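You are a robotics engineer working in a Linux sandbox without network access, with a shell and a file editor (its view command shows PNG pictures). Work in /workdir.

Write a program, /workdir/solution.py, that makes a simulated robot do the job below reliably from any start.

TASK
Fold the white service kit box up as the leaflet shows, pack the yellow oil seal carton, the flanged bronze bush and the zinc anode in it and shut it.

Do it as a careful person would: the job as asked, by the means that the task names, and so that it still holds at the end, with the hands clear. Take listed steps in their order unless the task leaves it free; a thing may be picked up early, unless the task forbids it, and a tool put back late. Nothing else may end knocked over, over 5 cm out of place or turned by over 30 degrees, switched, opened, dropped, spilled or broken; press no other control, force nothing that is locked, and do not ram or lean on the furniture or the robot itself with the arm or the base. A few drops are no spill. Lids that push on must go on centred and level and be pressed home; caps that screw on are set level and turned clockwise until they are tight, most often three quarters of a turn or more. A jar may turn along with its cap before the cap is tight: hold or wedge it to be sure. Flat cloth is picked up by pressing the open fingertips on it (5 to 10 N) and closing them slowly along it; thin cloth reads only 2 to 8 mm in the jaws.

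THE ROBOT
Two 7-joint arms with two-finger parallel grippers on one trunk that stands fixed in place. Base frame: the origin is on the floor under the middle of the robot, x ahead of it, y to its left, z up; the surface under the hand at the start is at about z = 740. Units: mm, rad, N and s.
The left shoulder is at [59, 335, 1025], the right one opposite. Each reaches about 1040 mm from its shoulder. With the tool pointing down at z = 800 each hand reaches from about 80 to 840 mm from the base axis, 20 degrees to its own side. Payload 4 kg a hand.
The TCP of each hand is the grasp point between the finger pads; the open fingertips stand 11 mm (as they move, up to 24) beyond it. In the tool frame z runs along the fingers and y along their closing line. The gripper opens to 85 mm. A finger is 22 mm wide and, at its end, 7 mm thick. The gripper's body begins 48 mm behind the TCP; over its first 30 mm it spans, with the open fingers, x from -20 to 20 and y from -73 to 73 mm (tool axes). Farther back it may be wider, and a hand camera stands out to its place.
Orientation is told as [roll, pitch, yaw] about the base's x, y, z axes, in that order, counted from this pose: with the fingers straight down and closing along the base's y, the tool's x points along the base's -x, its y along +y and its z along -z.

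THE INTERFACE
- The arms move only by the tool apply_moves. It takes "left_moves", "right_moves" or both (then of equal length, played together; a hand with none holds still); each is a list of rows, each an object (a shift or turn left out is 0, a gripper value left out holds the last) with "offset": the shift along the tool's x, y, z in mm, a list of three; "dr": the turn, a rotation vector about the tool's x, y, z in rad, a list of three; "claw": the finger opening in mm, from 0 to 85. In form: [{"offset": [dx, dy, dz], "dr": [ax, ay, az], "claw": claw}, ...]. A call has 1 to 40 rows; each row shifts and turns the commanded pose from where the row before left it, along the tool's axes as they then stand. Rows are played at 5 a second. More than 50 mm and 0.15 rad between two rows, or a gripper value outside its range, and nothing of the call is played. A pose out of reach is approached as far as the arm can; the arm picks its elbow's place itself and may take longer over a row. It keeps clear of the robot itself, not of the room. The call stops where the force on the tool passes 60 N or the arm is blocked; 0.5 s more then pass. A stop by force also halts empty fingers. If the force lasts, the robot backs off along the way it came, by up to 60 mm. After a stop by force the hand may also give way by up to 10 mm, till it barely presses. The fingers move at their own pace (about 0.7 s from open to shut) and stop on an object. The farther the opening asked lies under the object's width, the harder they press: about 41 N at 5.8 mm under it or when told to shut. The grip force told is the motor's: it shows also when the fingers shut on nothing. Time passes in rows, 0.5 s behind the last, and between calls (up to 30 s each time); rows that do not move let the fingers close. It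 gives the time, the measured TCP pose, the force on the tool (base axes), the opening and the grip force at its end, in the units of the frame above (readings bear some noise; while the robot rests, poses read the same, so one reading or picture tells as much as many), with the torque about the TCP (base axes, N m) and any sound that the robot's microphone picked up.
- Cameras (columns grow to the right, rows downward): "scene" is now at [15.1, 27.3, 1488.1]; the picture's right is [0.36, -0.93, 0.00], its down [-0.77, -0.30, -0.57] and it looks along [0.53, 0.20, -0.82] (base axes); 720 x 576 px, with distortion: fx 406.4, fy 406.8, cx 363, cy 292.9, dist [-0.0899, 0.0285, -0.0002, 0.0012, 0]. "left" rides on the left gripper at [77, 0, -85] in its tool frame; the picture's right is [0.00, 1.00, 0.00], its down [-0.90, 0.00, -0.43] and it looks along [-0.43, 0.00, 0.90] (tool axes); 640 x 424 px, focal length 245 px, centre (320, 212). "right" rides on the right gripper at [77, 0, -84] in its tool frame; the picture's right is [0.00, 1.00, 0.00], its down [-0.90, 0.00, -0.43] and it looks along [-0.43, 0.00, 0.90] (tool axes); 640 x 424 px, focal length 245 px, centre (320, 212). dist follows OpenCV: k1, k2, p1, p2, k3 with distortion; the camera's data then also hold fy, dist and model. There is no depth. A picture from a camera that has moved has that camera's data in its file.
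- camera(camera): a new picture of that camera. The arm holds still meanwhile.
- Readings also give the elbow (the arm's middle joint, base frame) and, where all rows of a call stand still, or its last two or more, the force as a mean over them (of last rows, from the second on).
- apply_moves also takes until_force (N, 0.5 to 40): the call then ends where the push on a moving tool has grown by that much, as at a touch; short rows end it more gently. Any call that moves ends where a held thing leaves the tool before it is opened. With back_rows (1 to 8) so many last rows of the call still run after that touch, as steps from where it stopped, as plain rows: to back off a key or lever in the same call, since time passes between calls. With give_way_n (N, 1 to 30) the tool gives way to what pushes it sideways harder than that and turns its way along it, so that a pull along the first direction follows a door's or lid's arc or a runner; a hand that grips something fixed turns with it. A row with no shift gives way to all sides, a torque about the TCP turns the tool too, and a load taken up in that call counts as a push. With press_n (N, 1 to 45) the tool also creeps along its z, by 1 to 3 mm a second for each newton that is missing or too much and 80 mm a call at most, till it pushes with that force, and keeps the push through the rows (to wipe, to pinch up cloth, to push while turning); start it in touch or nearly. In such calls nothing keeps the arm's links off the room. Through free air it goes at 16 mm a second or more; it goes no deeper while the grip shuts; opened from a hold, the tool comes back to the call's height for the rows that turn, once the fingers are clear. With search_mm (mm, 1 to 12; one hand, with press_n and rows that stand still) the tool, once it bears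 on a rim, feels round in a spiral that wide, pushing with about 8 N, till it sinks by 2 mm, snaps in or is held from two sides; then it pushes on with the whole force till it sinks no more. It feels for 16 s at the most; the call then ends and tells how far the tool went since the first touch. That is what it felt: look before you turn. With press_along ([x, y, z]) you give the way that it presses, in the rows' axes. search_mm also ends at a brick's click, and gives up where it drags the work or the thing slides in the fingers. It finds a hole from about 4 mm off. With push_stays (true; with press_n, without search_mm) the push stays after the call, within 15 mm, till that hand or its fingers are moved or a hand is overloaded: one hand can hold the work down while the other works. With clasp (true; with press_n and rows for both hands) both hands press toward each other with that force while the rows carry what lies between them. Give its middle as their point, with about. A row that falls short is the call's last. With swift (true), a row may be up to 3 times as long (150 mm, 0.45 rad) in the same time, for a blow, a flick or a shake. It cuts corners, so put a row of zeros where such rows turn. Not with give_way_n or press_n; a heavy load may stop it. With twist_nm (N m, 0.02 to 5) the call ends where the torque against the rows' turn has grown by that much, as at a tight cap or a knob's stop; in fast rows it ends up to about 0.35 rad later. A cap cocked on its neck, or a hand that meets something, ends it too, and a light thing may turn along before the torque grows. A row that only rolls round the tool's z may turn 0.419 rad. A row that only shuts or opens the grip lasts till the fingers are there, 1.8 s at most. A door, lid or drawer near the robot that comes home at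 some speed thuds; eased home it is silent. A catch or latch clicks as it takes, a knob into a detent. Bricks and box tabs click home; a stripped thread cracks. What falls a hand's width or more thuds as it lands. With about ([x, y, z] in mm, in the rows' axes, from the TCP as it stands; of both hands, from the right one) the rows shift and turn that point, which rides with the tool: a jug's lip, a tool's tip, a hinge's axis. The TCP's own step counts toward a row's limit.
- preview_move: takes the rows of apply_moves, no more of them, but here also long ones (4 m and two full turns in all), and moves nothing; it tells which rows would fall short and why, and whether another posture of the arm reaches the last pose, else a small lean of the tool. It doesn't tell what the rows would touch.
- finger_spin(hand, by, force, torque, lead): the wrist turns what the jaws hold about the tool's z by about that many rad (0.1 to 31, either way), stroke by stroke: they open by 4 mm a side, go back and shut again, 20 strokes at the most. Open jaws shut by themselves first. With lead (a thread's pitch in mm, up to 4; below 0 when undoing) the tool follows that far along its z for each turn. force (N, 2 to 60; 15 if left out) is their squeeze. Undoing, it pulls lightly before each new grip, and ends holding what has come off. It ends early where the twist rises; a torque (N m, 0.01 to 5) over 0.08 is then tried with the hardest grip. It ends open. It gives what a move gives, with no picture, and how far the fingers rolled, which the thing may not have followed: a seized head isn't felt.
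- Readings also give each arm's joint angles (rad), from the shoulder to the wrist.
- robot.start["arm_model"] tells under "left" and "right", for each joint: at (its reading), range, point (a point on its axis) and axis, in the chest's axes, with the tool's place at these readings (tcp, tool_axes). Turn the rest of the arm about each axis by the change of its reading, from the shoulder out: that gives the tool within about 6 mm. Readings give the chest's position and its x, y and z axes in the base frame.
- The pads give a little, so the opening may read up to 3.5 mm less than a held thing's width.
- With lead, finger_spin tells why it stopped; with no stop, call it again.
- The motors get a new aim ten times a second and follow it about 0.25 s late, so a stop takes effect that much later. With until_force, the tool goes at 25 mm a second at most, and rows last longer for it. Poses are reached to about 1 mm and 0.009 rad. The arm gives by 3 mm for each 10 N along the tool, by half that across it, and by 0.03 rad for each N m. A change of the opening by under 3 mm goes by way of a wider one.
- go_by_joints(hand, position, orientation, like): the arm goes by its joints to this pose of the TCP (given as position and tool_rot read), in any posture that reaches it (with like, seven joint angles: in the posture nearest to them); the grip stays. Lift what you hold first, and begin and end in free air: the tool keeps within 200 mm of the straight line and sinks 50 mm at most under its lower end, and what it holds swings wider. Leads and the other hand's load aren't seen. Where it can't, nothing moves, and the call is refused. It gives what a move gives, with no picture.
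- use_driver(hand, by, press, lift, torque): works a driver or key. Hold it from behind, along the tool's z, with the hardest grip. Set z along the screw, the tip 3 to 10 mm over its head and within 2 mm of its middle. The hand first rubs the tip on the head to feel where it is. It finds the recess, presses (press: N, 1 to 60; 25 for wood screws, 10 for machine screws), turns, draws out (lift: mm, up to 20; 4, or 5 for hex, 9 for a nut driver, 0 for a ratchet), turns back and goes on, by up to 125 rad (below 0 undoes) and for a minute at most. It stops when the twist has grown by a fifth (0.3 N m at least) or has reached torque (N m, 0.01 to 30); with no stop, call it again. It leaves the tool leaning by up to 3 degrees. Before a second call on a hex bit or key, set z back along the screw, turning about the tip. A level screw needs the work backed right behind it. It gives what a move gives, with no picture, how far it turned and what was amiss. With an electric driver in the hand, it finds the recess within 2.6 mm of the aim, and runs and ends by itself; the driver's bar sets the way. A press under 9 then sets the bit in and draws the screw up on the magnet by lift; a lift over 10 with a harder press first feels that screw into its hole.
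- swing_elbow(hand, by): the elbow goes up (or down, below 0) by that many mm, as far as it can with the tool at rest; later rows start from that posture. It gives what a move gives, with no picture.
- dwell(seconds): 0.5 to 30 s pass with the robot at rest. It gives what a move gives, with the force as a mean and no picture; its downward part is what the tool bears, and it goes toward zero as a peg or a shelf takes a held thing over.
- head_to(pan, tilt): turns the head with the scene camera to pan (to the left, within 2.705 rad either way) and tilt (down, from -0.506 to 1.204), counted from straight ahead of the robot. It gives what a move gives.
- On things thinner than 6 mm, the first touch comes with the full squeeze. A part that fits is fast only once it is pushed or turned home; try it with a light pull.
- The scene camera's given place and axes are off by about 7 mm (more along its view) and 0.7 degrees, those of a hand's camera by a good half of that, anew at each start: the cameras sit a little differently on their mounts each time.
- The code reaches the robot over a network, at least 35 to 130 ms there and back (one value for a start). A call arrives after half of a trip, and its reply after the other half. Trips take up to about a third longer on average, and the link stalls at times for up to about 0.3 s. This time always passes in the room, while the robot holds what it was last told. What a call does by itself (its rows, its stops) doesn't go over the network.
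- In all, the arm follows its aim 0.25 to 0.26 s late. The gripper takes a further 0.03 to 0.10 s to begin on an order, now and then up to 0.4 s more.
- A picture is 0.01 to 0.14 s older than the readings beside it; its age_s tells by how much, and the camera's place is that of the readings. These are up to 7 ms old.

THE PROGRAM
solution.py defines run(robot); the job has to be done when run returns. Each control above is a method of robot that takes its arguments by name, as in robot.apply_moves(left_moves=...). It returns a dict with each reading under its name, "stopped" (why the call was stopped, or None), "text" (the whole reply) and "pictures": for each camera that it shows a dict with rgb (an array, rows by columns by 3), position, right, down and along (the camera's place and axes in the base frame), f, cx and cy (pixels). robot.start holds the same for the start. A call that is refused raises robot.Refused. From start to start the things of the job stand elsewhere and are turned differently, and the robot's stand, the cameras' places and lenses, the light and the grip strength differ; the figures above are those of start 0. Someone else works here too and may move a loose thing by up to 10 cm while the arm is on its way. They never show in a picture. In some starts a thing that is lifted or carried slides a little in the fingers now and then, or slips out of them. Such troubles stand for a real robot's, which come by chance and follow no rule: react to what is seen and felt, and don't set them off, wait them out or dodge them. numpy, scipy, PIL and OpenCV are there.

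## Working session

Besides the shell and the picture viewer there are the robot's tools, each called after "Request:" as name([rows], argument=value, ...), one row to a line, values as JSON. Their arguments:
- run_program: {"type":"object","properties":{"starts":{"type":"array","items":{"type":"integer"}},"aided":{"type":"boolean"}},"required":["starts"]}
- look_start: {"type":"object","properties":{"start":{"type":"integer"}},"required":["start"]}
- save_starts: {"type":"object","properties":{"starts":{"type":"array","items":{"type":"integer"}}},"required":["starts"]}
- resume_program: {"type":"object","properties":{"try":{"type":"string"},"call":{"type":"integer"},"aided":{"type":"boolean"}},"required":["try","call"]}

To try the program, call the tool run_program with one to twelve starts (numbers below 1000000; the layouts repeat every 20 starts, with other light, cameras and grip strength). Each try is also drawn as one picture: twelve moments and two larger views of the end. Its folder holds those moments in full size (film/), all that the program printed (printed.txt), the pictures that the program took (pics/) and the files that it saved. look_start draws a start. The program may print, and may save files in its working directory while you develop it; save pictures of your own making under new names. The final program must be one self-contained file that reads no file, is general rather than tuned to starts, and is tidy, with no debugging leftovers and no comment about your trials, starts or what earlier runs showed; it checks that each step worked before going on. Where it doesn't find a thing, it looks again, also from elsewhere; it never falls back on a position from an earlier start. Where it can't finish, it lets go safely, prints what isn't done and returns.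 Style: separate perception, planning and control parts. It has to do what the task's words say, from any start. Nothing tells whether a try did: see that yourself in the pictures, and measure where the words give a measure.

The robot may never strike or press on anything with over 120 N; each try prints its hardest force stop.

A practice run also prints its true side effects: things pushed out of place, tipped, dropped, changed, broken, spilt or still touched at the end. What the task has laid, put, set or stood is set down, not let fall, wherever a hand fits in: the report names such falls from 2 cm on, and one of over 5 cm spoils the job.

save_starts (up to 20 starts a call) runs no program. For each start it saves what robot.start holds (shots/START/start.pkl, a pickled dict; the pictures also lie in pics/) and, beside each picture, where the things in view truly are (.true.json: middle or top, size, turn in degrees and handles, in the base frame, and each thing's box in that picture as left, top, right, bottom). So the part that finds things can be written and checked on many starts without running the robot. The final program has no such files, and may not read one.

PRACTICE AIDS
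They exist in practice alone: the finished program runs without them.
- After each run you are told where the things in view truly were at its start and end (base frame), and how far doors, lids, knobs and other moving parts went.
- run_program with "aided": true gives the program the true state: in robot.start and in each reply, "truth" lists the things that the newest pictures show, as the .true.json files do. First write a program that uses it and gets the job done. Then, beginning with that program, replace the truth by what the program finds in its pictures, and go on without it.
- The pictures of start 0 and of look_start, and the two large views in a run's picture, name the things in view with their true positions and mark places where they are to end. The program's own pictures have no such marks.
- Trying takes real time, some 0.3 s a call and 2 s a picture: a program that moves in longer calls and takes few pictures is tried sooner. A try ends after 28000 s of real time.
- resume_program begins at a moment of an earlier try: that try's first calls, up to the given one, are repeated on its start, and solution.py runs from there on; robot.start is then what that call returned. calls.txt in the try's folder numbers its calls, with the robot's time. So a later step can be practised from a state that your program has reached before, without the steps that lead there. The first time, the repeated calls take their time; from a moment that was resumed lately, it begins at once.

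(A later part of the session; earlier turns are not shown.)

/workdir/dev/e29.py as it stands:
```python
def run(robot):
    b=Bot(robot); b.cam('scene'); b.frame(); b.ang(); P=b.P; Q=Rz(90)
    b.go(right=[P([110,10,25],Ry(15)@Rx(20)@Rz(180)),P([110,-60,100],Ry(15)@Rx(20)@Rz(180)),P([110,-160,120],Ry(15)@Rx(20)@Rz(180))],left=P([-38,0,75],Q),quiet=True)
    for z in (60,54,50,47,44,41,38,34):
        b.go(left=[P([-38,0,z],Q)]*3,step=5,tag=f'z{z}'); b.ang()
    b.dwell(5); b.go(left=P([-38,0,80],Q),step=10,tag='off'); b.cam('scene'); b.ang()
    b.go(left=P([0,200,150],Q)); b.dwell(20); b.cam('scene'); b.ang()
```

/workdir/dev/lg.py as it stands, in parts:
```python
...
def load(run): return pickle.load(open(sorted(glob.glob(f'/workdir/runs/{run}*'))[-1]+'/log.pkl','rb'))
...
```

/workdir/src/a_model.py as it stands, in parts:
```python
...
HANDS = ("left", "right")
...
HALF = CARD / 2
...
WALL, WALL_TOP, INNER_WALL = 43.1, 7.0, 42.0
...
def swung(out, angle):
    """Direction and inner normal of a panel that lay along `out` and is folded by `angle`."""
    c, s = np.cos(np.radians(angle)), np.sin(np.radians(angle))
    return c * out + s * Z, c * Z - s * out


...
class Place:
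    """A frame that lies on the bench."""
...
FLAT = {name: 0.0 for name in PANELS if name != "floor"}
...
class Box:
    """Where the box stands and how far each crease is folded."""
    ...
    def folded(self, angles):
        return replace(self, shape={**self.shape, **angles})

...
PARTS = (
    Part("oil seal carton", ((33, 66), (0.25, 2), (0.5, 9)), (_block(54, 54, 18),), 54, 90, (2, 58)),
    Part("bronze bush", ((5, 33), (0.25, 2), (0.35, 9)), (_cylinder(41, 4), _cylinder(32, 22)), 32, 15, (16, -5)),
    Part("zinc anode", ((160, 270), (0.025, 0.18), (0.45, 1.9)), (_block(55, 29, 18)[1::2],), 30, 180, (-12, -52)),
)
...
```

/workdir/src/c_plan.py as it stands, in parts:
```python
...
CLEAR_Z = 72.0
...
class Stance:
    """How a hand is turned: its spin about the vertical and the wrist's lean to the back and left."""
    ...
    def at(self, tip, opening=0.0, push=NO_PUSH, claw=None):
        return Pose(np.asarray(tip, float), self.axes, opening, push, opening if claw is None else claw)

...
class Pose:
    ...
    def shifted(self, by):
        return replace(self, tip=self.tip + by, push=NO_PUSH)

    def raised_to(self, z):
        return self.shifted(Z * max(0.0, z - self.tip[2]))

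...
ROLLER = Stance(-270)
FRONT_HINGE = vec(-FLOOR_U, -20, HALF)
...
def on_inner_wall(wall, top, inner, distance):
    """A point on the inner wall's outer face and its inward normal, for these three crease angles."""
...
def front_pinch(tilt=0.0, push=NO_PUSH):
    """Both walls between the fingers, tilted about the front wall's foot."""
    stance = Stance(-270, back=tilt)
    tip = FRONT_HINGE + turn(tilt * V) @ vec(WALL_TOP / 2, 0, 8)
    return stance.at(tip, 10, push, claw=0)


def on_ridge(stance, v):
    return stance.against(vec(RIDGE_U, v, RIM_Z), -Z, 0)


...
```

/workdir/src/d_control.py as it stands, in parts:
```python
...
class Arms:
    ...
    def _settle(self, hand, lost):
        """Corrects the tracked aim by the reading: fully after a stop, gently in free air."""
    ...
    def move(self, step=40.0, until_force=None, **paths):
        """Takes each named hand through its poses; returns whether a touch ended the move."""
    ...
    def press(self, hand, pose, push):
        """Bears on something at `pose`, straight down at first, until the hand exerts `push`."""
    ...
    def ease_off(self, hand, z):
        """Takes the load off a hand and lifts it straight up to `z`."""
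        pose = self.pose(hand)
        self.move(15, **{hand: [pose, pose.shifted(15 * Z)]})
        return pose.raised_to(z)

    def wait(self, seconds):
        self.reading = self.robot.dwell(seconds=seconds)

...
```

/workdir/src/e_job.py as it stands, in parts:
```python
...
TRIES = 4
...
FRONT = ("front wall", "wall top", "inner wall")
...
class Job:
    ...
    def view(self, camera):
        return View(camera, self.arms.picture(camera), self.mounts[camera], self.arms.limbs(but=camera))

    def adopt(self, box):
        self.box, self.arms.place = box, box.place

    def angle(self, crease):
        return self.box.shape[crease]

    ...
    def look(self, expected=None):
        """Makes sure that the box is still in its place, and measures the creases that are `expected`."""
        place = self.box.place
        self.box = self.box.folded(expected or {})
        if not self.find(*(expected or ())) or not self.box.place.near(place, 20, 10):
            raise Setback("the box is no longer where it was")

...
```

```bash
cd /workdir; ls dev; cat dev/build.sh; cat dev/hook.py 2>/dev/null; cat dev/tr.sh; cat dev/lg.py; ls runs | tail -20
```

```text
base0.py
base1.py
build.sh
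e16.py
e17.py
e18.py
e19.py
e20.py
e21.py
e22.py
e23.py
e24.py
e25.py
e26.py
e27.py
e28.py
e29.py
fitc.py
geo.py
hook.py
lg.py
p.sh
steps1.py
steps2.py
steps3.py
steps4.py
steps5.py
steps6.py
t1.py
t2.py
t3.py
t4.py
t5.py
t6.py
tr.sh
v.py
#!/bin/bash
# build.sh final | build.sh AID FIRST LAST [extra.py]
cd /workdir
cat src/a_model.py src/b_see.py src/c_plan.py src/d_control.py src/e_job.py > solution.py
if [ "$1" != final ]; then
  echo -e "\nAID, FIRST, LAST, RESUME = $1, $2, $3, None" >> solution.py
  cat dev/hook.py >> solution.py
  [ -n "$4" ] && cat $4 >> solution.py
fi
python3 -c "exec(open('/workdir/solution.py').read())" && wc -l solution.py

# ---------------- development hook ----------------
import builtins, pickle, sys, time, traceback
np.set_printoptions(precision=1, suppress=True, linewidth=220)
PFX = 'white service kit box'
NAMES = {'lid flap': 'flap', 'left lid wing': 'left wing', 'right lid wing': 'right wing', 'front wall top': 'wall top', 'inner front wall': 'inner wall'}
SHORT = lambda k: ''.join(w[0] for w in k.split()).upper() if ' ' in k else k


class Spy:
    def __init__(s, robot):
        s.r, s.start, s.Refused = robot, robot.start, robot.Refused
        s.T, s.log, s.n, s.job, s.seen, s.now = {}, [], 0, None, {}, {}
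        s.f = open('trace.txt', 'w'); s.take(robot.start)

    def take(s, r):
        t = r.get('truth') or []
        if isinstance(t, dict): t = t.get('things', [])
        for x in t:
            s.T[x['name']] = x
            if 'now' in x and x['name'].startswith(PFX):
                k = x['name'].replace(PFX, '').strip(); s.now[NAMES.get(k, k)] = x['now']

    def place(s):
        b = s.T[PFX]; return Place(b['centre'][0], b['centre'][1], wrapped(b['yaw'] + 90))

    def say(s, *a):
        print(*a, file=s.f); s.f.flush()

    def __getattr__(s, name):
        def call(**kw):
            r = getattr(s.r, name)(**kw); s.n += 1; s.take(r); a = s.job.arms
            where = [f.name + ':' + str(f.lineno) for f in traceback.extract_stack()[:-1] if hasattr(Job, f.name) and f.name not in ('run', 'view', 'look', 'find', 'attempt')][-2:]
            e = {k: v for k, v in r.items() if k not in ('pictures', 'truth')}
            e.update(n=s.n, call=name, where=where, aim=dict(a.aim), T=dict(s.T), now=dict(s.now), box=s.job.box and (vars(s.job.box.place), s.job.box.shape),
                     hands=[h for h in HANDS if h + '_moves' in kw], mounts={k: v.copy() for k, v in s.job.mounts.items()})
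            if name == 'camera':
                p = dict(r['pictures'][kw['camera']]); p['rgb'] = cv2.imencode('.png', np.ascontiguousarray(p['rgb']))[1]
                e.update(camera=kw['camera'], picture=p, limbs=a.limbs(but=kw['camera']))
            s.log.append(e)
            o = f"{s.n} {r.get('t', 0):.0f}s {where[-1] if where else ''} {kw.get('camera', '')}"
            if name != 'camera':
                old, a.reading = a.reading, r
                for h in (e['hands'] or HANDS):
                    d = (a.measured(h)[0] - a.aim[h][0]) @ a.place.axes
                    o += f" |{h[0]} {a.pose(h).tip.round().astype(int)} e{d.round().astype(int)} P{a.push(h).round().astype(int)} w{a.opening(h):.0f}"
                a.reading = old
                ex = [l[:110] for l in r['text'].split('\n') if not l.startswith(('left_', 'right_', 't:', 'chest', 'head')) and 'joints allow' not in l]
                o += ' ' + ' '.join(ex)
            ch = {k: v for k, v in s.now.items() if abs(v - s.seen.get(k, 0)) >= 2}; s.seen.update(ch)
            o += ' ' + ' '.join(f'{SHORT(k)}={v:.0f}' for k, v in ch.items())
            if PFX in s.T:
                p = s.place(); q = s.seen.get('place')
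                if q is None or p.distance(q) > 1.5 or abs(p.yaw - q.yaw) > 1: o += f' box({p.x:.0f},{p.y:.0f},{p.yaw:.0f})'; s.seen['place'] = p
                if s.T[PFX].get('tilt'): o += f" tilt{s.T[PFX]['tilt']}"
            for k, x in s.T.items():
                if not k.startswith(PFX) and 'centre' in x:
                    c = vec(*x['centre'])
                    if k in s.seen and np.linalg.norm(c - s.seen[k]) > 4: o += f" {k.split()[-1]}@{c.round().astype(int)}"; s.seen[k] = c
                    s.seen.setdefault(k, c)
            if name == 'camera' and o.split()[-1] == kw['camera']: return r
            s.say(re.sub(r'\[ +', '[', re.sub(' +', ' ', o)))
            return r
        return call


def run(robot):
    spy = Spy(robot); job = Job(spy); spy.job = job
    real_locate, real_search = locate, search_part

    def watched_locate(views, box, creases):
        found, n = real_locate(views, box, creases)
        if PFX not in spy.T:
            spy.say('   seen', n, vec(found.place.x, found.place.y, found.place.yaw), ' '.join(f'{SHORT(k)}={found.shape[k]:.0f}' for k in creases))
            return found, n
        true = Box(spy.place(), {**box.shape, **{k: v for k, v in spy.now.items() if k in creases}})
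        p = found.place; d = vec(p.x - true.place.x, p.y - true.place.y, wrapped(p.yaw - true.place.yaw))
        bad = np.abs(d).max() > 3.5; wrong = [k for k in creases if abs(found.shape[k] - true.shape[k]) > 8]
        spy.say('   st', n, d, 'BADPLACE' if bad else '', ' '.join(f'{SHORT(k)}={found.shape[k]:.0f}/{true.shape[k]:.0f}' for k in creases), 'BADANGLE' if wrong else '')
        if AID and bad: found = replace(found, place=true.place)
        if AID and wrong: found = replace(found, shape=true.shape)
        return found, n

    def watched_search(view, part, *a, **k):
        score, p = real_search(view, part, *a, **k)
        t = next((x for n, x in spy.T.items() if n.endswith(part.name)), None)
        spy.say('   part', part.name, view.camera, k, f'{score:.2f}', vec(p.x - t['centre'][0], p.y - t['centre'][1], wrapped(p.yaw - t['yaw'], part.symmetry)) if t else vec(p.x, p.y, p.yaw))
        return score, p

    def loud(*a):
        spy.say('!!', *a); builtins.print(*a)

    globals().update(locate=watched_locate, search_part=watched_search, print=lambda *a, **k: builtins.print(*a, **k) if k else loud(*a))
    steps = job.steps()
    if RESUME:
        RESUME(job, spy)
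    job.steps = lambda: [replace(s, action=lambda s=s: (spy.say('==', s.name), s.action())) for s in steps[FIRST:LAST]]
    try:
        job.run()
    except Exception:
        spy.say(traceback.format_exc()); builtins.print(traceback.format_exc()[-600:])
    finally:
        pickle.dump(spy.log, open('log.pkl', 'wb'))
        builtins.print(spy.n, 'calls', ' '.join(f'{SHORT(k)}={v:.0f}' for k, v in spy.now.items() if k in TOP))
#!/bin/bash
# tr.sh RUN from to  : trace between two step names (regex)
awk -v a="$2" -v b="$3" '/^==/{if(on&&$0~b)exit; if($0~a)on=1} on' /workdir/runs/$1*/trace.txt | sed 's/seen-true/st/' | cut -c1-230
import sys,glob,pickle
src=''.join(open(f'/workdir/src/{n}.py').read() for n in ('a_model','b_see','c_plan','d_control','e_job'))
exec(src)
np.set_printoptions(precision=1,suppress=True,linewidth=220)
PFX='white service kit box'
def load(run): return pickle.load(open(sorted(glob.glob(f'/workdir/runs/{run}*'))[-1]+'/log.pkl','rb'))
def pic(e):
    p=dict(e['picture']); p['rgb']=cv2.imdecode(p['rgb'],1); return p
def tplace(e):
    b=e['T'][PFX]; return Place(b['centre'][0],b['centre'][1],wrapped(b['yaw']+90))
def tbox(e): return Box(tplace(e),{**FLAT,**e['now']})
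def mkview(e,mounts=None): return View(e['camera'],pic(e),(mounts or e['mounts'])[e['camera']].copy(),e['limbs'])
def sheet(ims,cols=3,name='o'):
    H=max(i.shape[0] for i in ims); W=max(i.shape[1] for i in ims); cols=min(cols,len(ims))
    out=np.zeros((H*((len(ims)+cols-1)//cols),W*cols,3),np.uint8)
    for k,i in enumerate(ims): out[k//cols*H:k//cols*H+i.shape[0],k%cols*W:k%cols*W+i.shape[1]]=i
    cv2.imwrite(f'/workdir/pics/{name}.png',out[:,:,::-1])
def crop(e,scale=1.5,size=(300,300),label=None,im=None):
    im=pic(e)['rgb'] if im is None else im
    if e['camera']=='scene':
        x,y=mkview(e).project(tplace(e).world(vec(50,0,20))).astype(int); w,h=size
        x0,y0=max(0,x-w//2),max(0,y-h//2); im=cv2.resize(im[y0:y0+h,x0:x0+w],None,fx=scale,fy=scale,interpolation=cv2.INTER_CUBIC)
    im=np.ascontiguousarray(im); cv2.putText(im,label or f"{e['n']} {e['camera']}",(3,14),0,0.5,(255,255,0),1); return im
028_start8
029_start8
030_start8
031_start8
032_start8
033_start8
034_start8
035_start8
036_start8
037_start8
038_start8
039_start8
040_start8
041_start2
041_start4
041_start8
042_start15
042_start16
042_start2
042_start4
```

```bash
cd /workdir; dev/tr.sh 042_start4 "roll the front" "XXXX" | head -70; echo; echo ------; dev/tr.sh 041_start8 "front" "wing" | head -50
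```

```text
== roll the front wall over and lock it
108 190s let_go:1384 |l [2 46 19] e[1 0 2] P[0 0 0] w0 box(480,150,1)
109 191s let_go:1384 |l [1 45 74] e[0 -1 2] P[1 0 0] w0 
110 194s travel:1362 |l [-21 30 72] e[-1 0 0] P[0 0 0] w0 |r [-139 -115 71] e[1 1 -1] P[1 0 0] w0 
   st 130 [-0.7 -0.8 -0.4]   
114 196s bear_down:1374 |l [-21 30 14] e[0 0 -1] P[0 0 0] w0 
115 197s bear_down:1376 |l [-20 30 5] e[4 -1 14] P[-2 -1 -26] w0 
116 198s bear_down:1376 |l [-20 30 5] e[4 0 18] P[1 -3 -38] w0 
   st 91 [-0.4  0.1 -0.2]   
120 201s lift_front:1509 |r [-141 -114 10] e[-1 2 0] P[0 -1 -1] w0 
121 202s lift_front:1510 |r [-140 -107 0] e[0 -7 -1] P[1 9 0] w0 
122 205s lift_front:1513 |r [-117 -106 56] e[0 -8 -2] P[3 8 0] w0 WT=5 IW=3 FW=43
123 207s lift_front:1514 |r [-177 -124 73] e[-1 -2 1] P[0 1 0] w0 WT=1 IW=1 FW=15
124 208s let_go:1384 |l [-21 31 20] e[0 0 0] P[0 -1 -1] w0 
125 209s let_go:1384 |l [-20 31 25] e[0 0 0] P[0 0 0] w0 
126 210s lift_front:1516 |l [28 36 25] e[0 1 0] P[0 1 0] w0 
   st 110 [-1.1  0.5 -0.1]  FW=14/15 
130 213s bear_down:1374 |l [28 35 15] e[-1 0 0] P[0 0 0] w0 
131 214s bear_down:1376 |l [27 35 5] e[4 -1 14] P[2 -3 -29] w0 
132 215s bear_down:1376 |l [27 35 4] e[8 -3 17] P[-2 1 -31] w0 
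   st 89 [-1.2  0.4  0. ]   
136 217s pin:1367 |r [-176 -122 73] e[0 0 1] P[1 -1 0] w0 
137 219s roll_front:1527 |r [-176 -19 4] e[1 1 0] P[0 0 -1] w0 
138 222s roll_front:1528 |r [-74 -19 69] e[0 1 -2] P[1 0 0] w0 WT=6 IW=5 FW=87 RFE=89
139 228s roll_front:1529 |r [-34 -20 59] e[0 1 2] P[2 0 -4] w0 LFE=117 WT=50 IW=10 FW=96 LS=74 RFE=117 RS=75
140 235s roll_front:1530 |r [-52 -19 24] e[3 2 14] P[2 3 -21] w40 LFE=102 WT=63 FW=88 LS=80 RFE=102 RS=81
141 236s roll_front:1531 |r [-56 -18 24] e[4 1 12] P[0 3 -18] w40 LFE=96 WT=67 IW=12 FW=83 RFE=96
142 240s roll_front:1535 |r [-59 -18 22] e[2 1 11] P[3 4 -18] w40 LFE=93 WT=73 FW=79 RFE=93
143 243s roll_front:1535 |r [-59 -18 22] e[2 2 11] P[1 2 -14] w40 IW=9
144 246s roll_front:1535 |r [-59 -18 22] e[2 2 11] P[2 2 -14] w40 WT=76 LS=83 RS=83
145 249s roll_front:1535 |r [-58 -18 22] e[3 2 11] P[0 2 -15] w40 
146 251s roll_front:1536 |r [-62 -18 6] e[2 7 12] P[-2 -7 -12] w47 LFE=88 WT=95 IW=12 FW=72 LS=90 RFE=88 RS=90
147 258s roll_front:1539 |r [-61 -19 13] e[-1 1 2] P[-1 -2 -2] w43 WT=91 IW=7 FW=75 LS=88 RS=88
148 259s roll_front:1541 |r [-60 -22 51] e[1 -2 -22] P[0 -1 -4] w32 stopped in row 2 (right hand): the held thing left the tool; the commanded pose is now the measured one WT=87 FW=44 LS=83 RS=83
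149 261s roll_front:1541 |l [28 36 4] e[8 -2 17] P[-4 0 -29] w0 |r [-63 -21 75] e[-2 -1 3] P[3 1 -4] w6 WT=53 IW=-1 FW=63
150 263s roll_front:1542 |r [-71 -21 28] e[-6 4 3] P[7 -2 -4] w7 WT=136 IW=4 FW=2
151 264s roll_front:1542 |r [-67 -21 21] e[7 8 17] P[-7 -8 -17] w7 WT=146 FW=-0
152 265s roll_front:1542 |r [-68 -27 5] e[5 2 9] P[-2 -1 -10] w0 LFE=110 WT=154 IW=26 RFE=110
153 266s roll_front:1542 |r [-68 -26 5] e[7 6 22] P[-2 1 -29] w0 
154 267s roll_front:1543 |r [-67 -26 23] e[1 1 3] P[1 1 -2] w0 stopped in row 3 (right hand): the held thing left the tool; the commanded pose is now the measured one LFE=104 WT=140 IW=15 FW=12 LS=78 RFE=104 RS=78
155 268s roll_front:1543 |l [27 36 4] e[7 -2 17] P[-2 0 -32] w0 |r [-67 -26 22] e[1 1 2] P[0 -1 -3] w0 
156 270s roll_front:1543 |r [-60 -128 70] e[0 2 -2] P[0 -1 1] w0 LFE=88 WT=84 IW=10 FW=21 RFE=87
   st 139 [-0.6  0.1  0.1]  FW=20/21 WT=76/84 IW=24/10 BADANGLE
!! Try 1 to roll the front wall over and lock it: the front wall stands at only 21 degrees.
160 278s withdraw:1404 |l [27 36 134] e[1 -1 -1] P[0 -1 1] w0 |r [-61 -126 199] e[-1 1 -1] P[1 0 0] w0 
161 282s withdraw:1405 |l [-59 232 199] e[0 1 -1] P[1 -1 0] w85 |r [-59 -249 204] e[1 0 4] P[0 0 -1] w85 
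   st 470 [-1.5  0.4  0.2]  FW=21/21 WT=84/84 IW=12/10 
== roll the front wall over and lock it
165 291s travel:1362 |l [29 35 71] e[1 0 -1] P[-1 1 1] w0 |r [-176 -125 72] e[0 -3 0] P[0 0 0] w0 
   st 135 [-1.   0.9  0.3]   
169 294s bear_down:1374 |l [27 37 14] e[-1 2 0] P[0 0 -1] w0 
170 295s bear_down:1376 |l [26 36 5] e[2 0 14] P[2 -2 -26] w0 
171 296s bear_down:1376 |l [26 36 5] e[7 -2 19] P[-3 -1 -32] w0 
   st 77 [-0.7  0.8  0.4]   
175 299s roll_front:1527 |r [-178 -22 5] e[-2 -2 1] P[1 0 0] w0 
176 303s roll_front:1528 |r [-75 -19 71] e[-1 1 1] P[0 1 1] w0 
177 308s roll_front:1529 |r [-34 -20 56] e[0 1 0] P[0 -1 0] w0 
178 315s roll_front:1530 |r [-54 -21 9] e[0 -1 0] P[-2 3 -3] w25 LFE=98 WT=148 IW=16 FW=2 RFE=98
179 317s roll_front:1531 |r [-56 -20 11] e[4 0 1] P[-7 0 -4] w0 FW=-0
180 319s roll_front:1536 |r [-55 -21 2] e[9 4 11] P[-11 -4 -14] w0 LFE=109 WT=155 IW=22 RFE=109
181 321s roll_front:1539 |r [-60 -20 10] e[0 0 0] P[-2 2 -3] w32 LFE=93 WT=142 IW=16 RFE=93 box(478,149,0)
182 324s roll_front:1541 |r [-62 -20 72] e[-2 0 0] P[0 -1 0] w0 LFE=88 WT=89 IW=10 FW=14 RFE=87
183 326s roll_front:1542 |r [-65 -25 23] e[0 0 -2] P[1 -1 0] w0 
184 327s roll_front:1542 |r [-69 -31 4] e[2 1 1] P[0 -1 -1] w0 WT=102 FW=1
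185 328s roll_front:1542 |r [-68 -30 2] e[8 7 20] P[-7 -4 -29] w0 
186 329s roll_front:1542 |r [-67 -30 2] e[4 6 20] P[0 -1 -33] w0 IW=12
187 330s roll_front:1543 |r [-69 -30 18] e[-2 0 0] P[0 1 1] w0 WT=89 IW=10 FW=14
188 332s roll_front:1543 |r [-58 -128 69] e[2 2 -3] P[1 0 -1] w0 
   st 148 [ 0.  -0.2  0.1]  FW=20/14 WT=76/89 IW=14/10 BADANGLE
!! Try 2 to roll the front wall over and lock it: the front wall stands at only 14 degrees.

------
== roll the front wall over and lock it
94 172s let_go:1050 |l [0 42 16] e[0 -1 -2] P[-1 -1 0] w0 
95 173s let_go:1050 |l [-1 43 72] e[0 0 0] P[-1 0 0] w0 
96 176s travel:1030 |l [-20 30 72] e[0 0 0] P[0 -1 1] w0 |r [-141 -115 74] e[-1 1 2] P[-1 1 0] w0 
97 0s pin:1038 scene 
   st [1.5 1.6 0.2] 
98 178s bear_down:1042 |l [-20 30 14] e[0 0 0] P[1 0 0] w0 
99 179s bear_down:1044 |l [-20 29 5] e[0 2 10] P[5 -4 -27] w0 
100 180s bear_down:1044 |l [-20 29 5] e[3 2 14] P[2 -3 -32] w0 
101 181s bear_down:1044 |l [-20 29 5] e[5 2 16] P[2 -6 -35] w0 
102 0s bear_down:1045 scene 
   st [1.1 1.5 0.2] 
103 182s lift_front:1154 |r [-142 -116 8] e[-2 1 -2] P[1 0 0] w0 
104 184s lift_front:1155 |r [-139 -108 0] e[1 -9 1] P[-1 15 -8] w0 
105 187s lift_front:1157 |r [-119 -106 51] e[-2 -9 -4] P[2 11 0] w0 FW=43 WT=4 IW=2
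106 190s lift_front:1158 |r [-176 -20 4] e[0 0 1] P[1 0 0] w0 FW=15 WT=1
107 191s let_go:1050 |l [-19 28 19] e[0 -2 0] P[0 1 0] w0 
108 192s let_go:1050 |l [-19 30 25] e[1 0 0] P[0 0 -1] w0 
109 193s lift_front:1160 |l [28 35 25] e[0 0 0] P[0 -1 0] w0 
110 0s lift_front:1161 scene 
   st [2.5 2.8 1.1] 
111 194s bear_down:1042 |l [29 36 15] e[1 1 1] P[-1 1 1] w0 
112 195s bear_down:1044 |l [27 35 5] e[1 0 9] P[3 -3 -21] w0 
113 196s bear_down:1044 |l [27 35 5] e[5 -2 14] P[0 2 -29] w0 
114 197s bear_down:1044 |l [27 35 4] e[8 -1 16] P[-4 0 -32] w0 
115 0s bear_down:1045 scene 
   st [1.7 1.6 0.6] 
116 201s roll_front:1167 |r [-74 -20 71] e[1 0 0] P[2 -1 0] w0 FW=89 WT=7 IW=6
117 206s roll_front:1168 |r [-33 -21 60] e[0 -1 3] P[1 0 -4] w0 FW=91 LFE=99 RFE=97 WT=60 IW=9
118 211s roll_front:1169 |r [-49 -19 25] e[5 1 15] P[-1 0 -3] w38 stopped in row 25 (right hand): the held thing left the tool; the commanded pose is now the measured one LS=91 RS=91 LFE=93 RFE=93 WT=98 IW=24
119 214s roll_front:1169 |l [28 37 5] e[8 0 16] P[-3 -3 -33] w0 |r [-55 -18 13] e[-1 2 4] P[1 0 -7] w24 IW=54
120 216s roll_front:1170 |r [-58 -18 13] e[2 2 4] P[-2 -2 -5] w20 FW=88 LFE=90 RFE=90 WT=89 IW=72
121 219s roll_front:1174 |r [-63 -18 13] e[-3 2 4] P[3 -2 -6] w9 WT=73 IW=108
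122 220s roll_front:1175 |r [-63 -18 13] e[-2 2 14] P[7 6 -23] w9 
123 223s roll_front:1178 |r [-61 -20 9] e[0 0 -1] P[1 0 0] w30 LS=88 RS=88 WT=77 IW=102
124 225s roll_front:1179 |r [-60 -21 72] e[0 -1 0] P[0 0 0] w0 
125 227s roll_front:1180 |r [-59 -19 46] e[2 1 11] P[1 5 -17] w0 heard: click, click FW=91 WT=82 IW=97
126 228s roll_front:1180 |r [-59 -19 45] e[2 4 16] P[1 4 -24] w0 WT=89 IW=90
127 229s roll_front:1180 |r [-59 -19 45] e[2 7 19] P[1 1 -30] w0 
128 230s roll_front:1181 |r [-59 -19 60] e[0 0 0] P[0 0 0] w0 
129 231s roll_front:1181 |r [-58 -19 73] e[0 0 1] P[-1 -1 0] w0 
130 0s roll_front:1182 scene 
131 0s roll_front:1182 right 
132 0s roll_front:1182 left 
   st [0.  0.2 0.2] 
```

View /workdir/start0/pics/000_scene.png

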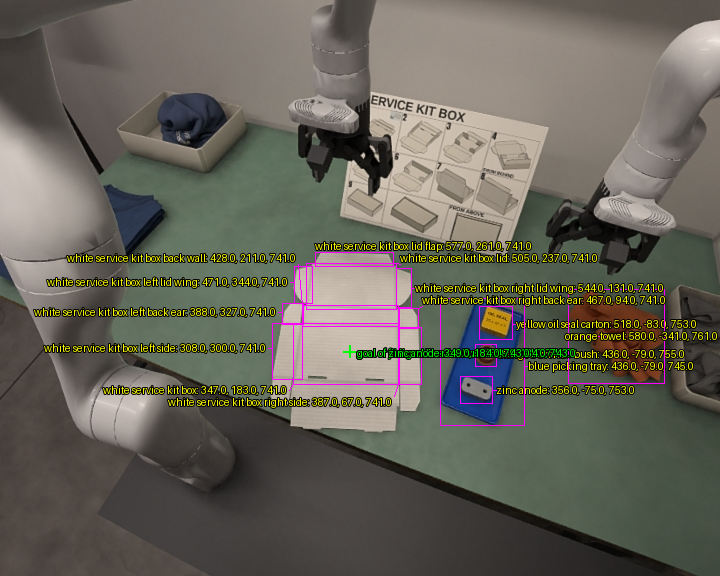

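```bash
cd /workdir; cat > dev/mkres.py <<'EOF'
"""mkres.py RUN CALL [HOLD] -> dev/res.py : state needed to resume"""
import sys; exec(open('/workdir/dev/lg.py').read())
run, n = sys.argv[1], int(sys.argv[2]); hold = sys.argv[3] if len(sys.argv) > 3 else 'None'
L = load(run); off = int(sys.argv[4]) if len(sys.argv) > 4 else 0
e = [x for x in L if x['n'] <= n - off][-1]; nx = next((x for x in L if x['n'] > n - off), e)
am = pickle.load(open(sorted(glob.glob('/workdir/shots/*/start.pkl'))[0], 'rb'))['arm_model']
am = {h: {k: np.asarray(v).tolist() for k, v in am[h].items() if k in ('point', 'axis', 'at', 'tcp')} for h in HANDS}
parts = {p.name: next(((x['centre'][0], x['centre'][1], x['yaw']) for k, x in e['T'].items() if k.endswith(p.name)), (0, 0, 0)) for p in PARTS}
pl = {k: float(v) for k, v in nx['box'][0].items() if k in ('x', 'y', 'yaw')}
open('/workdir/dev/res.py', 'w').write(f'''
def restore(job, spy):
    spy.start.setdefault('arm_model', {am})
    job.adopt(Box(Place(**{pl}), { {k: float(v) for k, v in nx['box'][1].items()} }))
    for k, v in { {k: v.tolist() for k, v in e['mounts'].items()} }.items(): job.mounts[k][:] = v
    job.parts = {{k: Place(*v) for k, v in {parts}.items()}}
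    job.holding = {hold}
    job.seat = lambda stage: None
    for k, v in { {k: float(v) for k, v in e['now'].items()} }.items(): spy.now.setdefault(k, v)
    for h in HANDS:
        job.arms._settle(h, True)
RESUME = restore
''')
print(e['n'], e['call'], e['where'])
EOF
python3 dev/mkres.py 042_start4 138 FRONT_ROLL_HOLD; sed -n 136,141p runs/042_start4/calls.txt | cut -c1-150; ls shots | head -3; grep -n "def \|^[A-Z]" dev/e29.py | head -20
```

```text
138 apply_moves ['roll_front:1528']
136 217.0 s apply_moves
137 219.2 s apply_moves
138 222.5 s apply_moves
139 227.5 s apply_moves
140 234.9 s apply_moves
141 236.5 s apply_moves
0
1
10
1:def run(robot):
```

```bash
cd /workdir; cat > dev/x1.py <<'EOF'

def front_grip(wall, curl, opening=0.0):
    point, normal = on_inner_wall(wall, 0.55 * curl, 0.45 * curl, 14)
    return Stance(-270, back=wall + curl - 90, left=-6).at(point + HALF * normal, opening)

def exp(self):
    arms = self.arms
    arms.wait(1)
    arms.move(15, right=[ROLLER.at((-125, -20, 66)), ROLLER.at((-150, -20, 80))])
    arms.move(right=[ROLLER.at((-150, -20, 100), 50), ROLLER.at((-112, -20, 100), 50)])
    self.look({"front wall": 48})
    wall = self.angle("front wall")
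    end = FRONT_HINGE + 92 * swung(-U, wall)[0]
    arms.move(15, right=ROLLER.at(end + 10 * U - 26 * Z, 50))
    arms.move(8, right=[front_grip(wall + 7, 83 - wall, 22)] + [front_grip(wall + 7, 83 - wall, 0)] * 3)
    for w, c in ((45, 52), (30, 74), (18, 95), (8, 112)):
        arms.move(6, right=front_grip(w, c))
    self.view("scene"); self.view("left")
    arms.wait(5)
    for w, c in ((25, 92), (45, 72)):
        arms.move(6, right=front_grip(w, c))
    arms.move(right=[front_grip(45, 72, 45)] * 4)
    p = front_grip(45, 72, 45)
    arms.move(right=p.shifted(p.axes @ Z * 50))
    self.look({"front wall": 35, "wall top": 38, "inner wall": 32})
Job.roll_front = exp
EOF
cat dev/res.py dev/x1.py > /tmp/x.py; dev/build.sh True 5 6 /tmp/x.py
```

```text
1857 solution.py
```

Request:
resume_program(try="042_start4", call=138, aided=true)

```text
start 4: the program ran to its end; ended at 248 s after 22 calls; force stops 0; side effects: kit box is still touched; picture: runs/043_start4/film.png
truly, at the start (base frame, mm): white service kit box middle [551.0, 108.0, 741.0], turned -86.0 degrees; yellow oil seal carton middle [712.0, -135.0, 753.0], turned -96.0 degrees; white service kit box inside top [552.0, 108.0, 743.0], turned -86.0 degrees; flanged bronze bush middle [630.0, -126.0, 755.0], turned -96.0 degrees; zinc anode middle [551.0, -117.0, 753.0], turned -96.0 degrees; white service kit box left front ear middle [455.0, 225.0, 741.0], turned to -0.0 degrees (shut 90.0, open 0.0); white service kit box wall top middle [440.0, 101.0, 741.0], turned to -0.0 degrees (shut 90.0, open 0.0); white service kit box inner wall middle [416.0, 99.0, 741.0], turned to 0.0 degrees (shut 90.0, open 0.0); white service kit box front wall middle [465.0, 102.0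, 741.0], turned to -0.0 degrees (shut 90.0, open 0.0); white service kit box left side middle [542.0, 231.0, 741.0], turned to 0.0 degrees (shut 90.0, open 0.0); blue picking tray middle [630.0, -126.0, 745.0], turned -96.0 degrees; white service kit box right front ear middle [472.0, -21.0, 741.0], turned to -0.0 degrees (shut 90.0, open 0.0); white service kit box left back ear middle [627.0, 237.0, 741.0], turned to 0.0 degrees (shut 90.0, open 0.0); white service kit box back wall middle [636.0, 114.0, 741.0], turned to -0.0 degrees (shut 90.0, open 0.0); white service kit box right side middle [559.0, -15.0, 741.0], turned to 0.0 degrees (shut 90.0, open 0.0); white service kit box right back ear middle [644.0, -8.0, 741.0], turned to 0.0 degrees (shut 90.0, open 0.0)
truly, at the end (base frame, mm): white service kit box middle [480.0, 150.0, 741.0], turned -90.0 degrees; yellow oil seal carton middle [712.0, -135.0, 753.0], turned -96.0 degrees; white service kit box inside top [481.0, 150.0, 743.0], turned -90.0 degrees; flanged bronze bush middle [630.0, -126.0, 755.0], turned -96.0 degrees; zinc anode middle [551.0, -117.0, 753.0], turned -96.0 degrees; white service kit box left back ear middle [540.0, 231.0, 766.0], turned to 88.5 degrees (shut 90.0, open 0.0); white service kit box left side middle [479.0, 254.0, 763.0], turned to 83.0 degrees (shut 90.0, open 0.0); white service kit box back wall middle [565.0, 151.0, 741.0], turned to 0.3 degrees (shut 90.0, open 0.0); white service kit box inner wall middle [379.0, 150.0, 795.0], turned to 53.3 degrees (shut 90.0, open 0.0); white service kit box wall top middle [380.0, 150.0, 772.0], turned to 1.5 degrees (shut 90.0, open 0.0); white service kit box left front ear middle [417.0, 227.0, 766.0], turned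 to 87.6 degrees (shut 90.0, open 0.0); white service kit box right front ear middle [418.0, 73.0, 766.0], turned to 86.4 degrees (shut 90.0, open 0.0); white service kit box front wall middle [399.0, 150.0, 756.0], turned to 40.2 degrees (shut 90.0, open 0.0); white service kit box right back ear middle [542.0, 71.0, 766.0], turned to 88.3 degrees (shut 90.0, open 0.0); white service kit box right side middle [480.0, 46.0, 763.0], turned to 82.6 degrees (shut 90.0, open 0.0); white service kit box lid middle [646.0, 151.0, 742.0], turned to -0.1 degrees (shut 90.0, open 0.0)
truly, parts that move: white service kit box left front ear turns from 90 (shut) to 0 (open) degrees: -0 at the start, -14.8 to 155.9 on the way, 87.6 at the end; white service kit box wall top turns from 90 (shut) to 0 (open) degrees: -0 at the start, -0 to 13.9 on the way, 1.5 at the end; white service kit box inner wall turns from 90 (shut) to 0 (open) degrees: 0 at the start, 0 to 93.7 on the way, 53.3 at the end; white service kit box front wall turns from 90 (shut) to 0 (open) degrees: -0 at the start, -0 to 86.1 on the way, 40.2 at the end; white service kit box left side turns from 90 (shut) to 0 (open) degrees: 0 at the start, 0 to 141.4 on the way, 83 at the end; white service kit box right front ear turns from 90 (shut) to 0 (open) degrees: -0 at the start, -14.2 to 153.9 on the way, 86.4 at the end; white service kit box left back ear turns from 90 (shut) to 0 (open) degrees: 0 at the start, -14.8 to 157.7 on the way, 88.5 at the end; white service kit box back wall turns from 90 (shut) to 0 (open) degrees: -0 at the start, -0 to 0.3 on the way, 0.3 at the end
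The box is folded, packed and shut.
22 calls BW=0 lid=-0 flap=-0
```

```bash
cd /workdir; cat runs/043_start4/trace.txt | cut -c1-200
```

```text
== roll the front wall over and lock it
1 224s |l [28 36 4] e[7 -2 17] P[-3 0 -30] w0 |r [-75 -19 70] e[0 0 0] P[2 -1 0] w0 IW=6 LBE=88 WT=7 LS=83 FW=86 RFE=89 LFE=89 RBE=88 RS=83 box(480,150,0)
2 226s |r [-149 -21 79] e[1 -1 -1] P[0 0 0] w0 IW=1 WT=1 FW=44 RFE=86
3 227s |r [-109 -20 99] e[3 0 -1] P[1 0 0] w49 
   st 187 [-1.2  0.3  0.4]  FW=45/44 
7 231s |r [-119 -20 42] e[0 0 2] P[1 0 -1] w49 
8 234s |r [-90 -20 56] e[2 0 0] P[-5 0 -1] w3 IW=19 WT=14 FW=56
9 234s |r [-92 -20 54] e[2 0 2] P[-3 0 -2] w3 IW=31 FW=51
10 235s |r [-100 -20 44] e[0 0 1] P[-2 -2 -3] w3 IW=53 FW=36
11 236s |r [-103 -20 36] e[-1 0 2] P[-1 -2 -4] w3 IW=75 FW=26
12 237s |r [-104 -20 28] e[-2 0 2] P[3 1 -5] w3 IW=92 WT=11 FW=17
15 243s |l [27 36 4] e[7 -2 17] P[-1 0 -31] w0 |r [-104 -20 28] e[-2 0 2] P[2 2 -4] w3 
16 244s |r [-99 -20 40] e[-1 0 1] P[-2 -3 -1] w3 IW=79 WT=6 FW=32
17 245s |r [-90 -20 51] e[-1 0 0] P[-1 -3 0] w3 IW=64 FW=49
18 247s |r [-90 -21 51] e[-2 -1 -1] P[0 -1 0] w45 IW=53 WT=2 FW=40
19 248s |r [-68 -25 96] e[-2 0 0] P[1 1 1] w45 
   st 284 [-1.5  0.5  0.3]  FW=35/40 WT=37/2 IW=20/53 BADANGLE
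!! The box is folded, packed and shut.
```

```bash
cd /workdir; python3 dev/mkres.py 043_start4 19 FRONT_ROLL_HOLD; cat > dev/x2.py <<'EOF'

def straddling(wall, top, inner, distance, force, outer):
    point, normal = on_inner_wall(wall, top, inner, distance)
    corners = np.array([(0, 0, 0), (6, 0, 0), (11.5, 0, 6)])
    pad = point - corners[np.argmax(corners @ normal)]
    opening = pad[0] - outer
    return ROLLER.at(pad - U * opening / 2, opening, force * (normal if normal[0] > 0 else normal[2] * Z))

def exp(self):
    arms = self.arms
    p = straddling(30, 2, 53, 30, 0, -150)
    arms.move(right=[p.raised_to(100).shifted(-10 * U), p.shifted(-10 * U)])
    for s in [(40, 2, 53, 30, 1, -145), (60, 6, 62, 29, 3, -125), (72, 10, 68, 28, 4, -100), (80, 15, 72, 28, 5, -85), (84, 28, 75, 30, 6, -78), (86, 40, 78, 32, 7, -73),
              (88, 52, 82, 34, 7, -68), (89, 62, 85, 36, 7, -66), (89, 70, 90, 36, 7, -66), (89, 76, 95, 36, 5, -66)]:
        arms.move(6, right=[straddling(*s)] * 2)
    self.view("scene"); self.view("left")
    arms.move(8, right=[front_pinch()] * 5)
    for _ in range(TRIES):
        if arms.opening("right") < 12.5:
            break
        arms.move(8, right=[front_pinch(tilt) for tilt in (-2, -4, -6, -8, -8, -8, -6, -4, -2, 0, 3, 0)])
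    arms.move(4, right=[front_pinch(push=-25 * Z)] * 3)
    pinch = front_pinch()
    opened = ROLLER.at(pinch.tip, 30)
    arms.move(8, right=[pinch] + [opened] * 4)
    ridge = on_ridge(ROLLER, -20)
    arms.move(right=[opened.raised_to(CLEAR_Z)] + [ridge.raised_to(CLEAR_Z)] * 4)
    arms.press("right", ridge, -32 * Z)
    arms.move(right=[arms.ease_off("right", CLEAR_Z), ROLLER.at((-60, -130, CLEAR_Z))])
    self.box = self.box.folded({name: 89 for name in FLAT if "side" in name or "ear" in name})
    self.look(dict.fromkeys(FRONT, 90))
Job.roll_front = exp
EOF
cat dev/res.py dev/x2.py > /tmp/x.py; dev/build.sh True 5 6 /tmp/x.py; tail -8 runs/043_start4/calls.txt
```

```text
19 apply_moves []
1863 solution.py
153 243.1 s dwell
154 244.3 s apply_moves
155 245.4 s apply_moves
156 246.8 s apply_moves
157 247.8 s apply_moves
158 247.8 s camera
159 248.0 s camera
160 248.2 s camera
```

Request:
resume_program(try="043_start4", call=157, aided=true)

```text
start 4: the program ran to its end; ended at 279 s after 23 calls; force stops 0; side effects: kit box is still touched; picture: runs/044_start4/film.png
truly, at the start (base frame, mm): white service kit box middle [551.0, 108.0, 741.0], turned -86.0 degrees; yellow oil seal carton middle [712.0, -135.0, 753.0], turned -96.0 degrees; white service kit box inside top [552.0, 108.0, 743.0], turned -86.0 degrees; flanged bronze bush middle [630.0, -126.0, 755.0], turned -96.0 degrees; zinc anode middle [551.0, -117.0, 753.0], turned -96.0 degrees; white service kit box left front ear middle [455.0, 225.0, 741.0], turned to -0.0 degrees (shut 90.0, open 0.0); white service kit box wall top middle [440.0, 101.0, 741.0], turned to -0.0 degrees (shut 90.0, open 0.0); white service kit box inner wall middle [416.0,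 99.0, 741.0], turned to 0.0 degrees (shut 90.0, open 0.0); white service kit box front wall middle [465.0, 102.0, 741.0], turned to -0.0 degrees (shut 90.0, open 0.0); white service kit box left side middle [542.0, 231.0, 741.0], turned to 0.0 degrees (shut 90.0, open 0.0); blue picking tray middle [630.0, -126.0, 745.0], turned -96.0 degrees; white service kit box right front ear middle [472.0, -21.0, 741.0], turned to -0.0 degrees (shut 90.0, open 0.0); white service kit box left back ear middle [627.0, 237.0, 741.0], turned to 0.0 degrees (shut 90.0, open 0.0); white service kit box back wall middle [636.0, 114.0, 741.0], turned to -0.0 degrees (shut 90.0, open 0.0); white service kit box right side middle [559.0, -15.0, 741.0], turned to 0.0 degrees (shut 90.0, open 0.0); white service kit box right back ear middle [644.0, -8.0, 741.0], turned to 0.0 degrees (shut 90.0, open 0.0)
truly, at the end (base frame, mm): white service kit box middle [479.0, 151.0, 741.0], turned -90.0 degrees; yellow oil seal carton middle [712.0, -135.0, 753.0], turned -96.0 degrees; white service kit box inside top [481.0, 151.0, 743.0], turned -90.0 degrees; flanged bronze bush middle [630.0, -126.0, 755.0], turned -96.0 degrees; zinc anode middle [551.0, -117.0, 753.0], turned -96.0 degrees; white service kit box left back ear middle [540.0, 231.0, 766.0], turned to 88.5 degrees (shut 90.0, open 0.0); white service kit box left side middle [479.0, 255.0, 763.0], turned to 83.1 degrees (shut 90.0, open 0.0); white service kit box back wall middle [565.0, 151.0, 741.0], turned to 0.3 degrees (shut 90.0, open 0.0); white service kit box right front ear middle [417.0, 73.0, 766.0], turned to 86.4 degrees (shut 90.0, open 0.0); white service kit box right side middle [480.0, 46.0, 763.0],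 turned to 82.9 degrees (shut 90.0, open 0.0); white service kit box left front ear middle [417.0, 227.0, 766.0], turned to 87.6 degrees (shut 90.0, open 0.0); white service kit box inner wall middle [405.0, 150.0, 791.0], turned to 72.4 degrees (shut 90.0, open 0.0); white service kit box front wall middle [401.0, 150.0, 758.0], turned to 50.0 degrees (shut 90.0, open 0.0); white service kit box right back ear middle [541.0, 71.0, 766.0], turned to 88.2 degrees (shut 90.0, open 0.0); white service kit box wall top middle [387.0, 150.0, 778.0], turned to 30.3 degrees (shut 90.0, open 0.0); white service kit box lid middle [645.0, 151.0, 742.0], turned to -0.2 degrees (shut 90.0, open 0.0)
truly, parts that move: white service kit box left front ear turns from 90 (shut) to 0 (open) degrees: -0 at the start, -0 to 90.4 on the way, 87.6 at the end; white service kit box wall top turns from 90 (shut) to 0 (open) degrees: -0 at the start, -0 to 59.4 on the way, 30.3 at the end; white service kit box inner wall turns from 90 (shut) to 0 (open) degrees: 0 at the start, 0 to 125.1 on the way, 72.4 at the end; white service kit box front wall turns from 90 (shut) to 0 (open) degrees: -0 at the start, -0 to 90.7 on the way, 50 at the end; white service kit box left side turns from 90 (shut) to 0 (open) degrees: 0 at the start, 0 to 90.2 on the way, 83.1 at the end; white service kit box right front ear turns from 90 (shut) to 0 (open) degrees: -0 at the start, -0 to 90.4 on the way, 86.4 at the end; white service kit box left back ear turns from 90 (shut) to 0 (open) degrees: 0 at the start, 0 to 88.5 on the way, 88.5 at the end; white service kit box back wall turns from 90 (shut) to 0 (open) degrees: -0 at the start, -0 to 0.3 on the way, 0.3 at the end
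The box is folded, packed and shut.
23 calls BW=0 lid=-0 flap=-0
```

```bash
cd /workdir; cat runs/044_start4/trace.txt | cut -c1-200
```

```text
== roll the front wall over and lock it
1 250s |r [-147 -20 50] e[-1 0 -1] P[0 0 0] w27 LBE=88 LS=83 IW=53 LFE=88 RFE=86 FW=40 RBE=88 RS=83 box(480,150,0)
2 251s |r [-127 -20 58] e[1 0 0] P[0 1 0] w33 
3 253s |r [-102 -21 62] e[0 -1 0] P[1 0 0] w42 IW=66 WT=3 FW=60
4 254s |r [-79 -21 62] e[0 0 0] P[1 0 -2] w39 FW=77
5 256s |r [-66 -21 56] e[1 0 1] P[1 -1 -3] w36 IW=76 WT=6 FW=82
6 257s |r [-55 -21 46] e[3 0 2] P[1 0 -3] w43 IW=88 WT=8 RFE=89 FW=88
7 259s |r [-51 -21 36] e[3 0 2] P[0 0 -4] w42 IW=104 FW=84
8 260s |r [-49 -21 30] e[3 0 6] P[2 2 -12] w39 IW=118 LFE=90 FW=90
9 262s |r [-50 -21 30] e[2 0 13] P[5 6 -23] w36 IW=121 WT=12
10 263s |r [-51 -21 30] e[5 -1 17] P[3 6 -27] w34 WT=16
11 264s |r [-54 -21 30] e[4 -1 19] P[5 9 -31] w25 LS=86 IW=125 WT=31 RS=86
13 0s left WT=34
14 267s |r [-60 -19 14] e[1 1 5] P[3 0 -8] w9 IW=122 WT=57
15 269s |r [-60 -19 14] e[4 6 22] P[3 1 -34] w9 IW=120 WT=59
16 271s |r [-59 -21 10] e[2 -1 1] P[-2 0 0] w30 IW=112 WT=48
17 274s |r [-61 -19 72] e[-1 1 0] P[0 0 0] w0 LS=83 IW=72 WT=30 LFE=88 RFE=86 FW=52 RS=83
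18 276s |r [-59 -20 45] e[5 5 20] P[-1 1 -32] w0 LS=90 IW=90 WT=34 LFE=90 RFE=89 FW=50 RS=90
19 277s |r [-58 -21 59] e[1 -1 0] P[0 0 -1] w0 LS=83 IW=74 WT=30 LFE=88 RFE=86 RS=83
20 278s |r [-59 -130 74] e[1 0 2] P[0 0 0] w0 IW=72
   st 281 [-0.5 -0.8  0. ]  FW=48/50 WT=23/30 IW=76/72 
!! The box is folded, packed and shut.
```

```bash
cd /workdir; python3 dev/mkres.py 042_start4 138 FRONT_ROLL_HOLD; cat > dev/x1.py <<'EOF'

def front_fork(wall, top, opening=5.0, force=0.0):
    stance = Stance(-270, back=wall + top - 90, left=-6)
    return stance.at(FRONT_HINGE + WALL * swung(-U, wall)[0] + 1.5 * swung(-U, wall + top)[0], opening, -force * Z)

def straddling(wall, top, inner, distance, force, outer):
    point, normal = on_inner_wall(wall, top, inner, distance)
    corners = np.array([(0, 0, 0), (6, 0, 0), (11.5, 0, 6)])
    pad = point - corners[np.argmax(corners @ normal)]
    opening = pad[0] - outer
    return ROLLER.at(pad - U * opening / 2, opening, force * (normal if normal[0] > 0 else normal[2] * Z))

def exp(self):
    arms = self.arms
    arms.wait(1)
    arms.move(15, right=[ROLLER.at((-125, -20, 66)), ROLLER.at((-150, -20, 80))])
    arms.move(right=[ROLLER.at((-150, -20, 100), 60), ROLLER.at((-112, -20, 100), 60)])
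    self.look({"front wall": 48})
    wall = self.angle("front wall")
    end = FRONT_HINGE + 92 * swung(-U, wall)[0]
    arms.move(15, right=ROLLER.at(end + 20 * U - 32 * Z, 60))
    arms.move(8, right=[front_fork(wall + 7, 83 - wall, 30)] + [front_fork(wall + 7, 83 - wall)] * 3)
    for w, c in ((42, 55), (28, 76), (16, 96), (6, 114)):
        arms.move(6, right=front_fork(w, c, force=7))
    arms.wait(5)
    arms.move(6, right=[front_fork(25, 90), front_fork(45, 68)])
    p = front_fork(45, 68, 40)
    arms.move(right=[p] * 3 + [p.shifted(p.axes @ Z * 65)])
    self.look({"front wall": 35, "wall top": 62, "inner wall": 5})
    p = straddling(30, 62, 5, 30, 0, -150)
    arms.move(right=[p.raised_to(100).shifted(-10 * U), p.shifted(-10 * U)])
    for s in [(40, 62, 5, 30, 1, -145), (60, 68, 8, 29, 3, -120), (72, 74, 10, 28, 4, -95), (80, 80, 12, 28, 5, -82), (85, 90, 14, 30, 6, -76), (87, 95, 20, 32, 7, -71),
              (89, 96, 30, 35, 7, -66), (89, 96, 41, 36, 7, -66), (89, 96, 52, 37, 7, -66), (89, 96, 62, 37, 5, -66)]:
        arms.move(6, right=[straddling(*s)] * 2)
    arms.move(8, right=[front_pinch()] * 5)
    for _ in range(TRIES):
        if arms.opening("right") < 12.5:
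            break
        arms.move(8, right=[front_pinch(tilt) for tilt in (-2, -4, -6, -8, -8, -8, -6, -4, -2, 0, 3, 0)])
    arms.move(4, right=[front_pinch(push=-25 * Z)] * 3)
    pinch = front_pinch()
    opened = ROLLER.at(pinch.tip, 30)
    arms.move(8, right=[pinch] + [opened] * 4)
    ridge = on_ridge(ROLLER, -20)
    arms.move(right=[opened.raised_to(CLEAR_Z)] + [ridge.raised_to(CLEAR_Z)] * 4)
    arms.press("right", ridge, -32 * Z)
    arms.move(right=[arms.ease_off("right", CLEAR_Z), ROLLER.at((-60, -130, CLEAR_Z))])
    self.box = self.box.folded({name: 89 for name in FLAT if "side" in name or "ear" in name})
    self.look(dict.fromkeys(FRONT, 90))
Job.roll_front = exp
EOF
cat dev/res.py dev/x1.py > /tmp/x.py; dev/build.sh True 5 6 /tmp/x.py
```

```text
138 apply_moves ['roll_front:1528']
1881 solution.py
```

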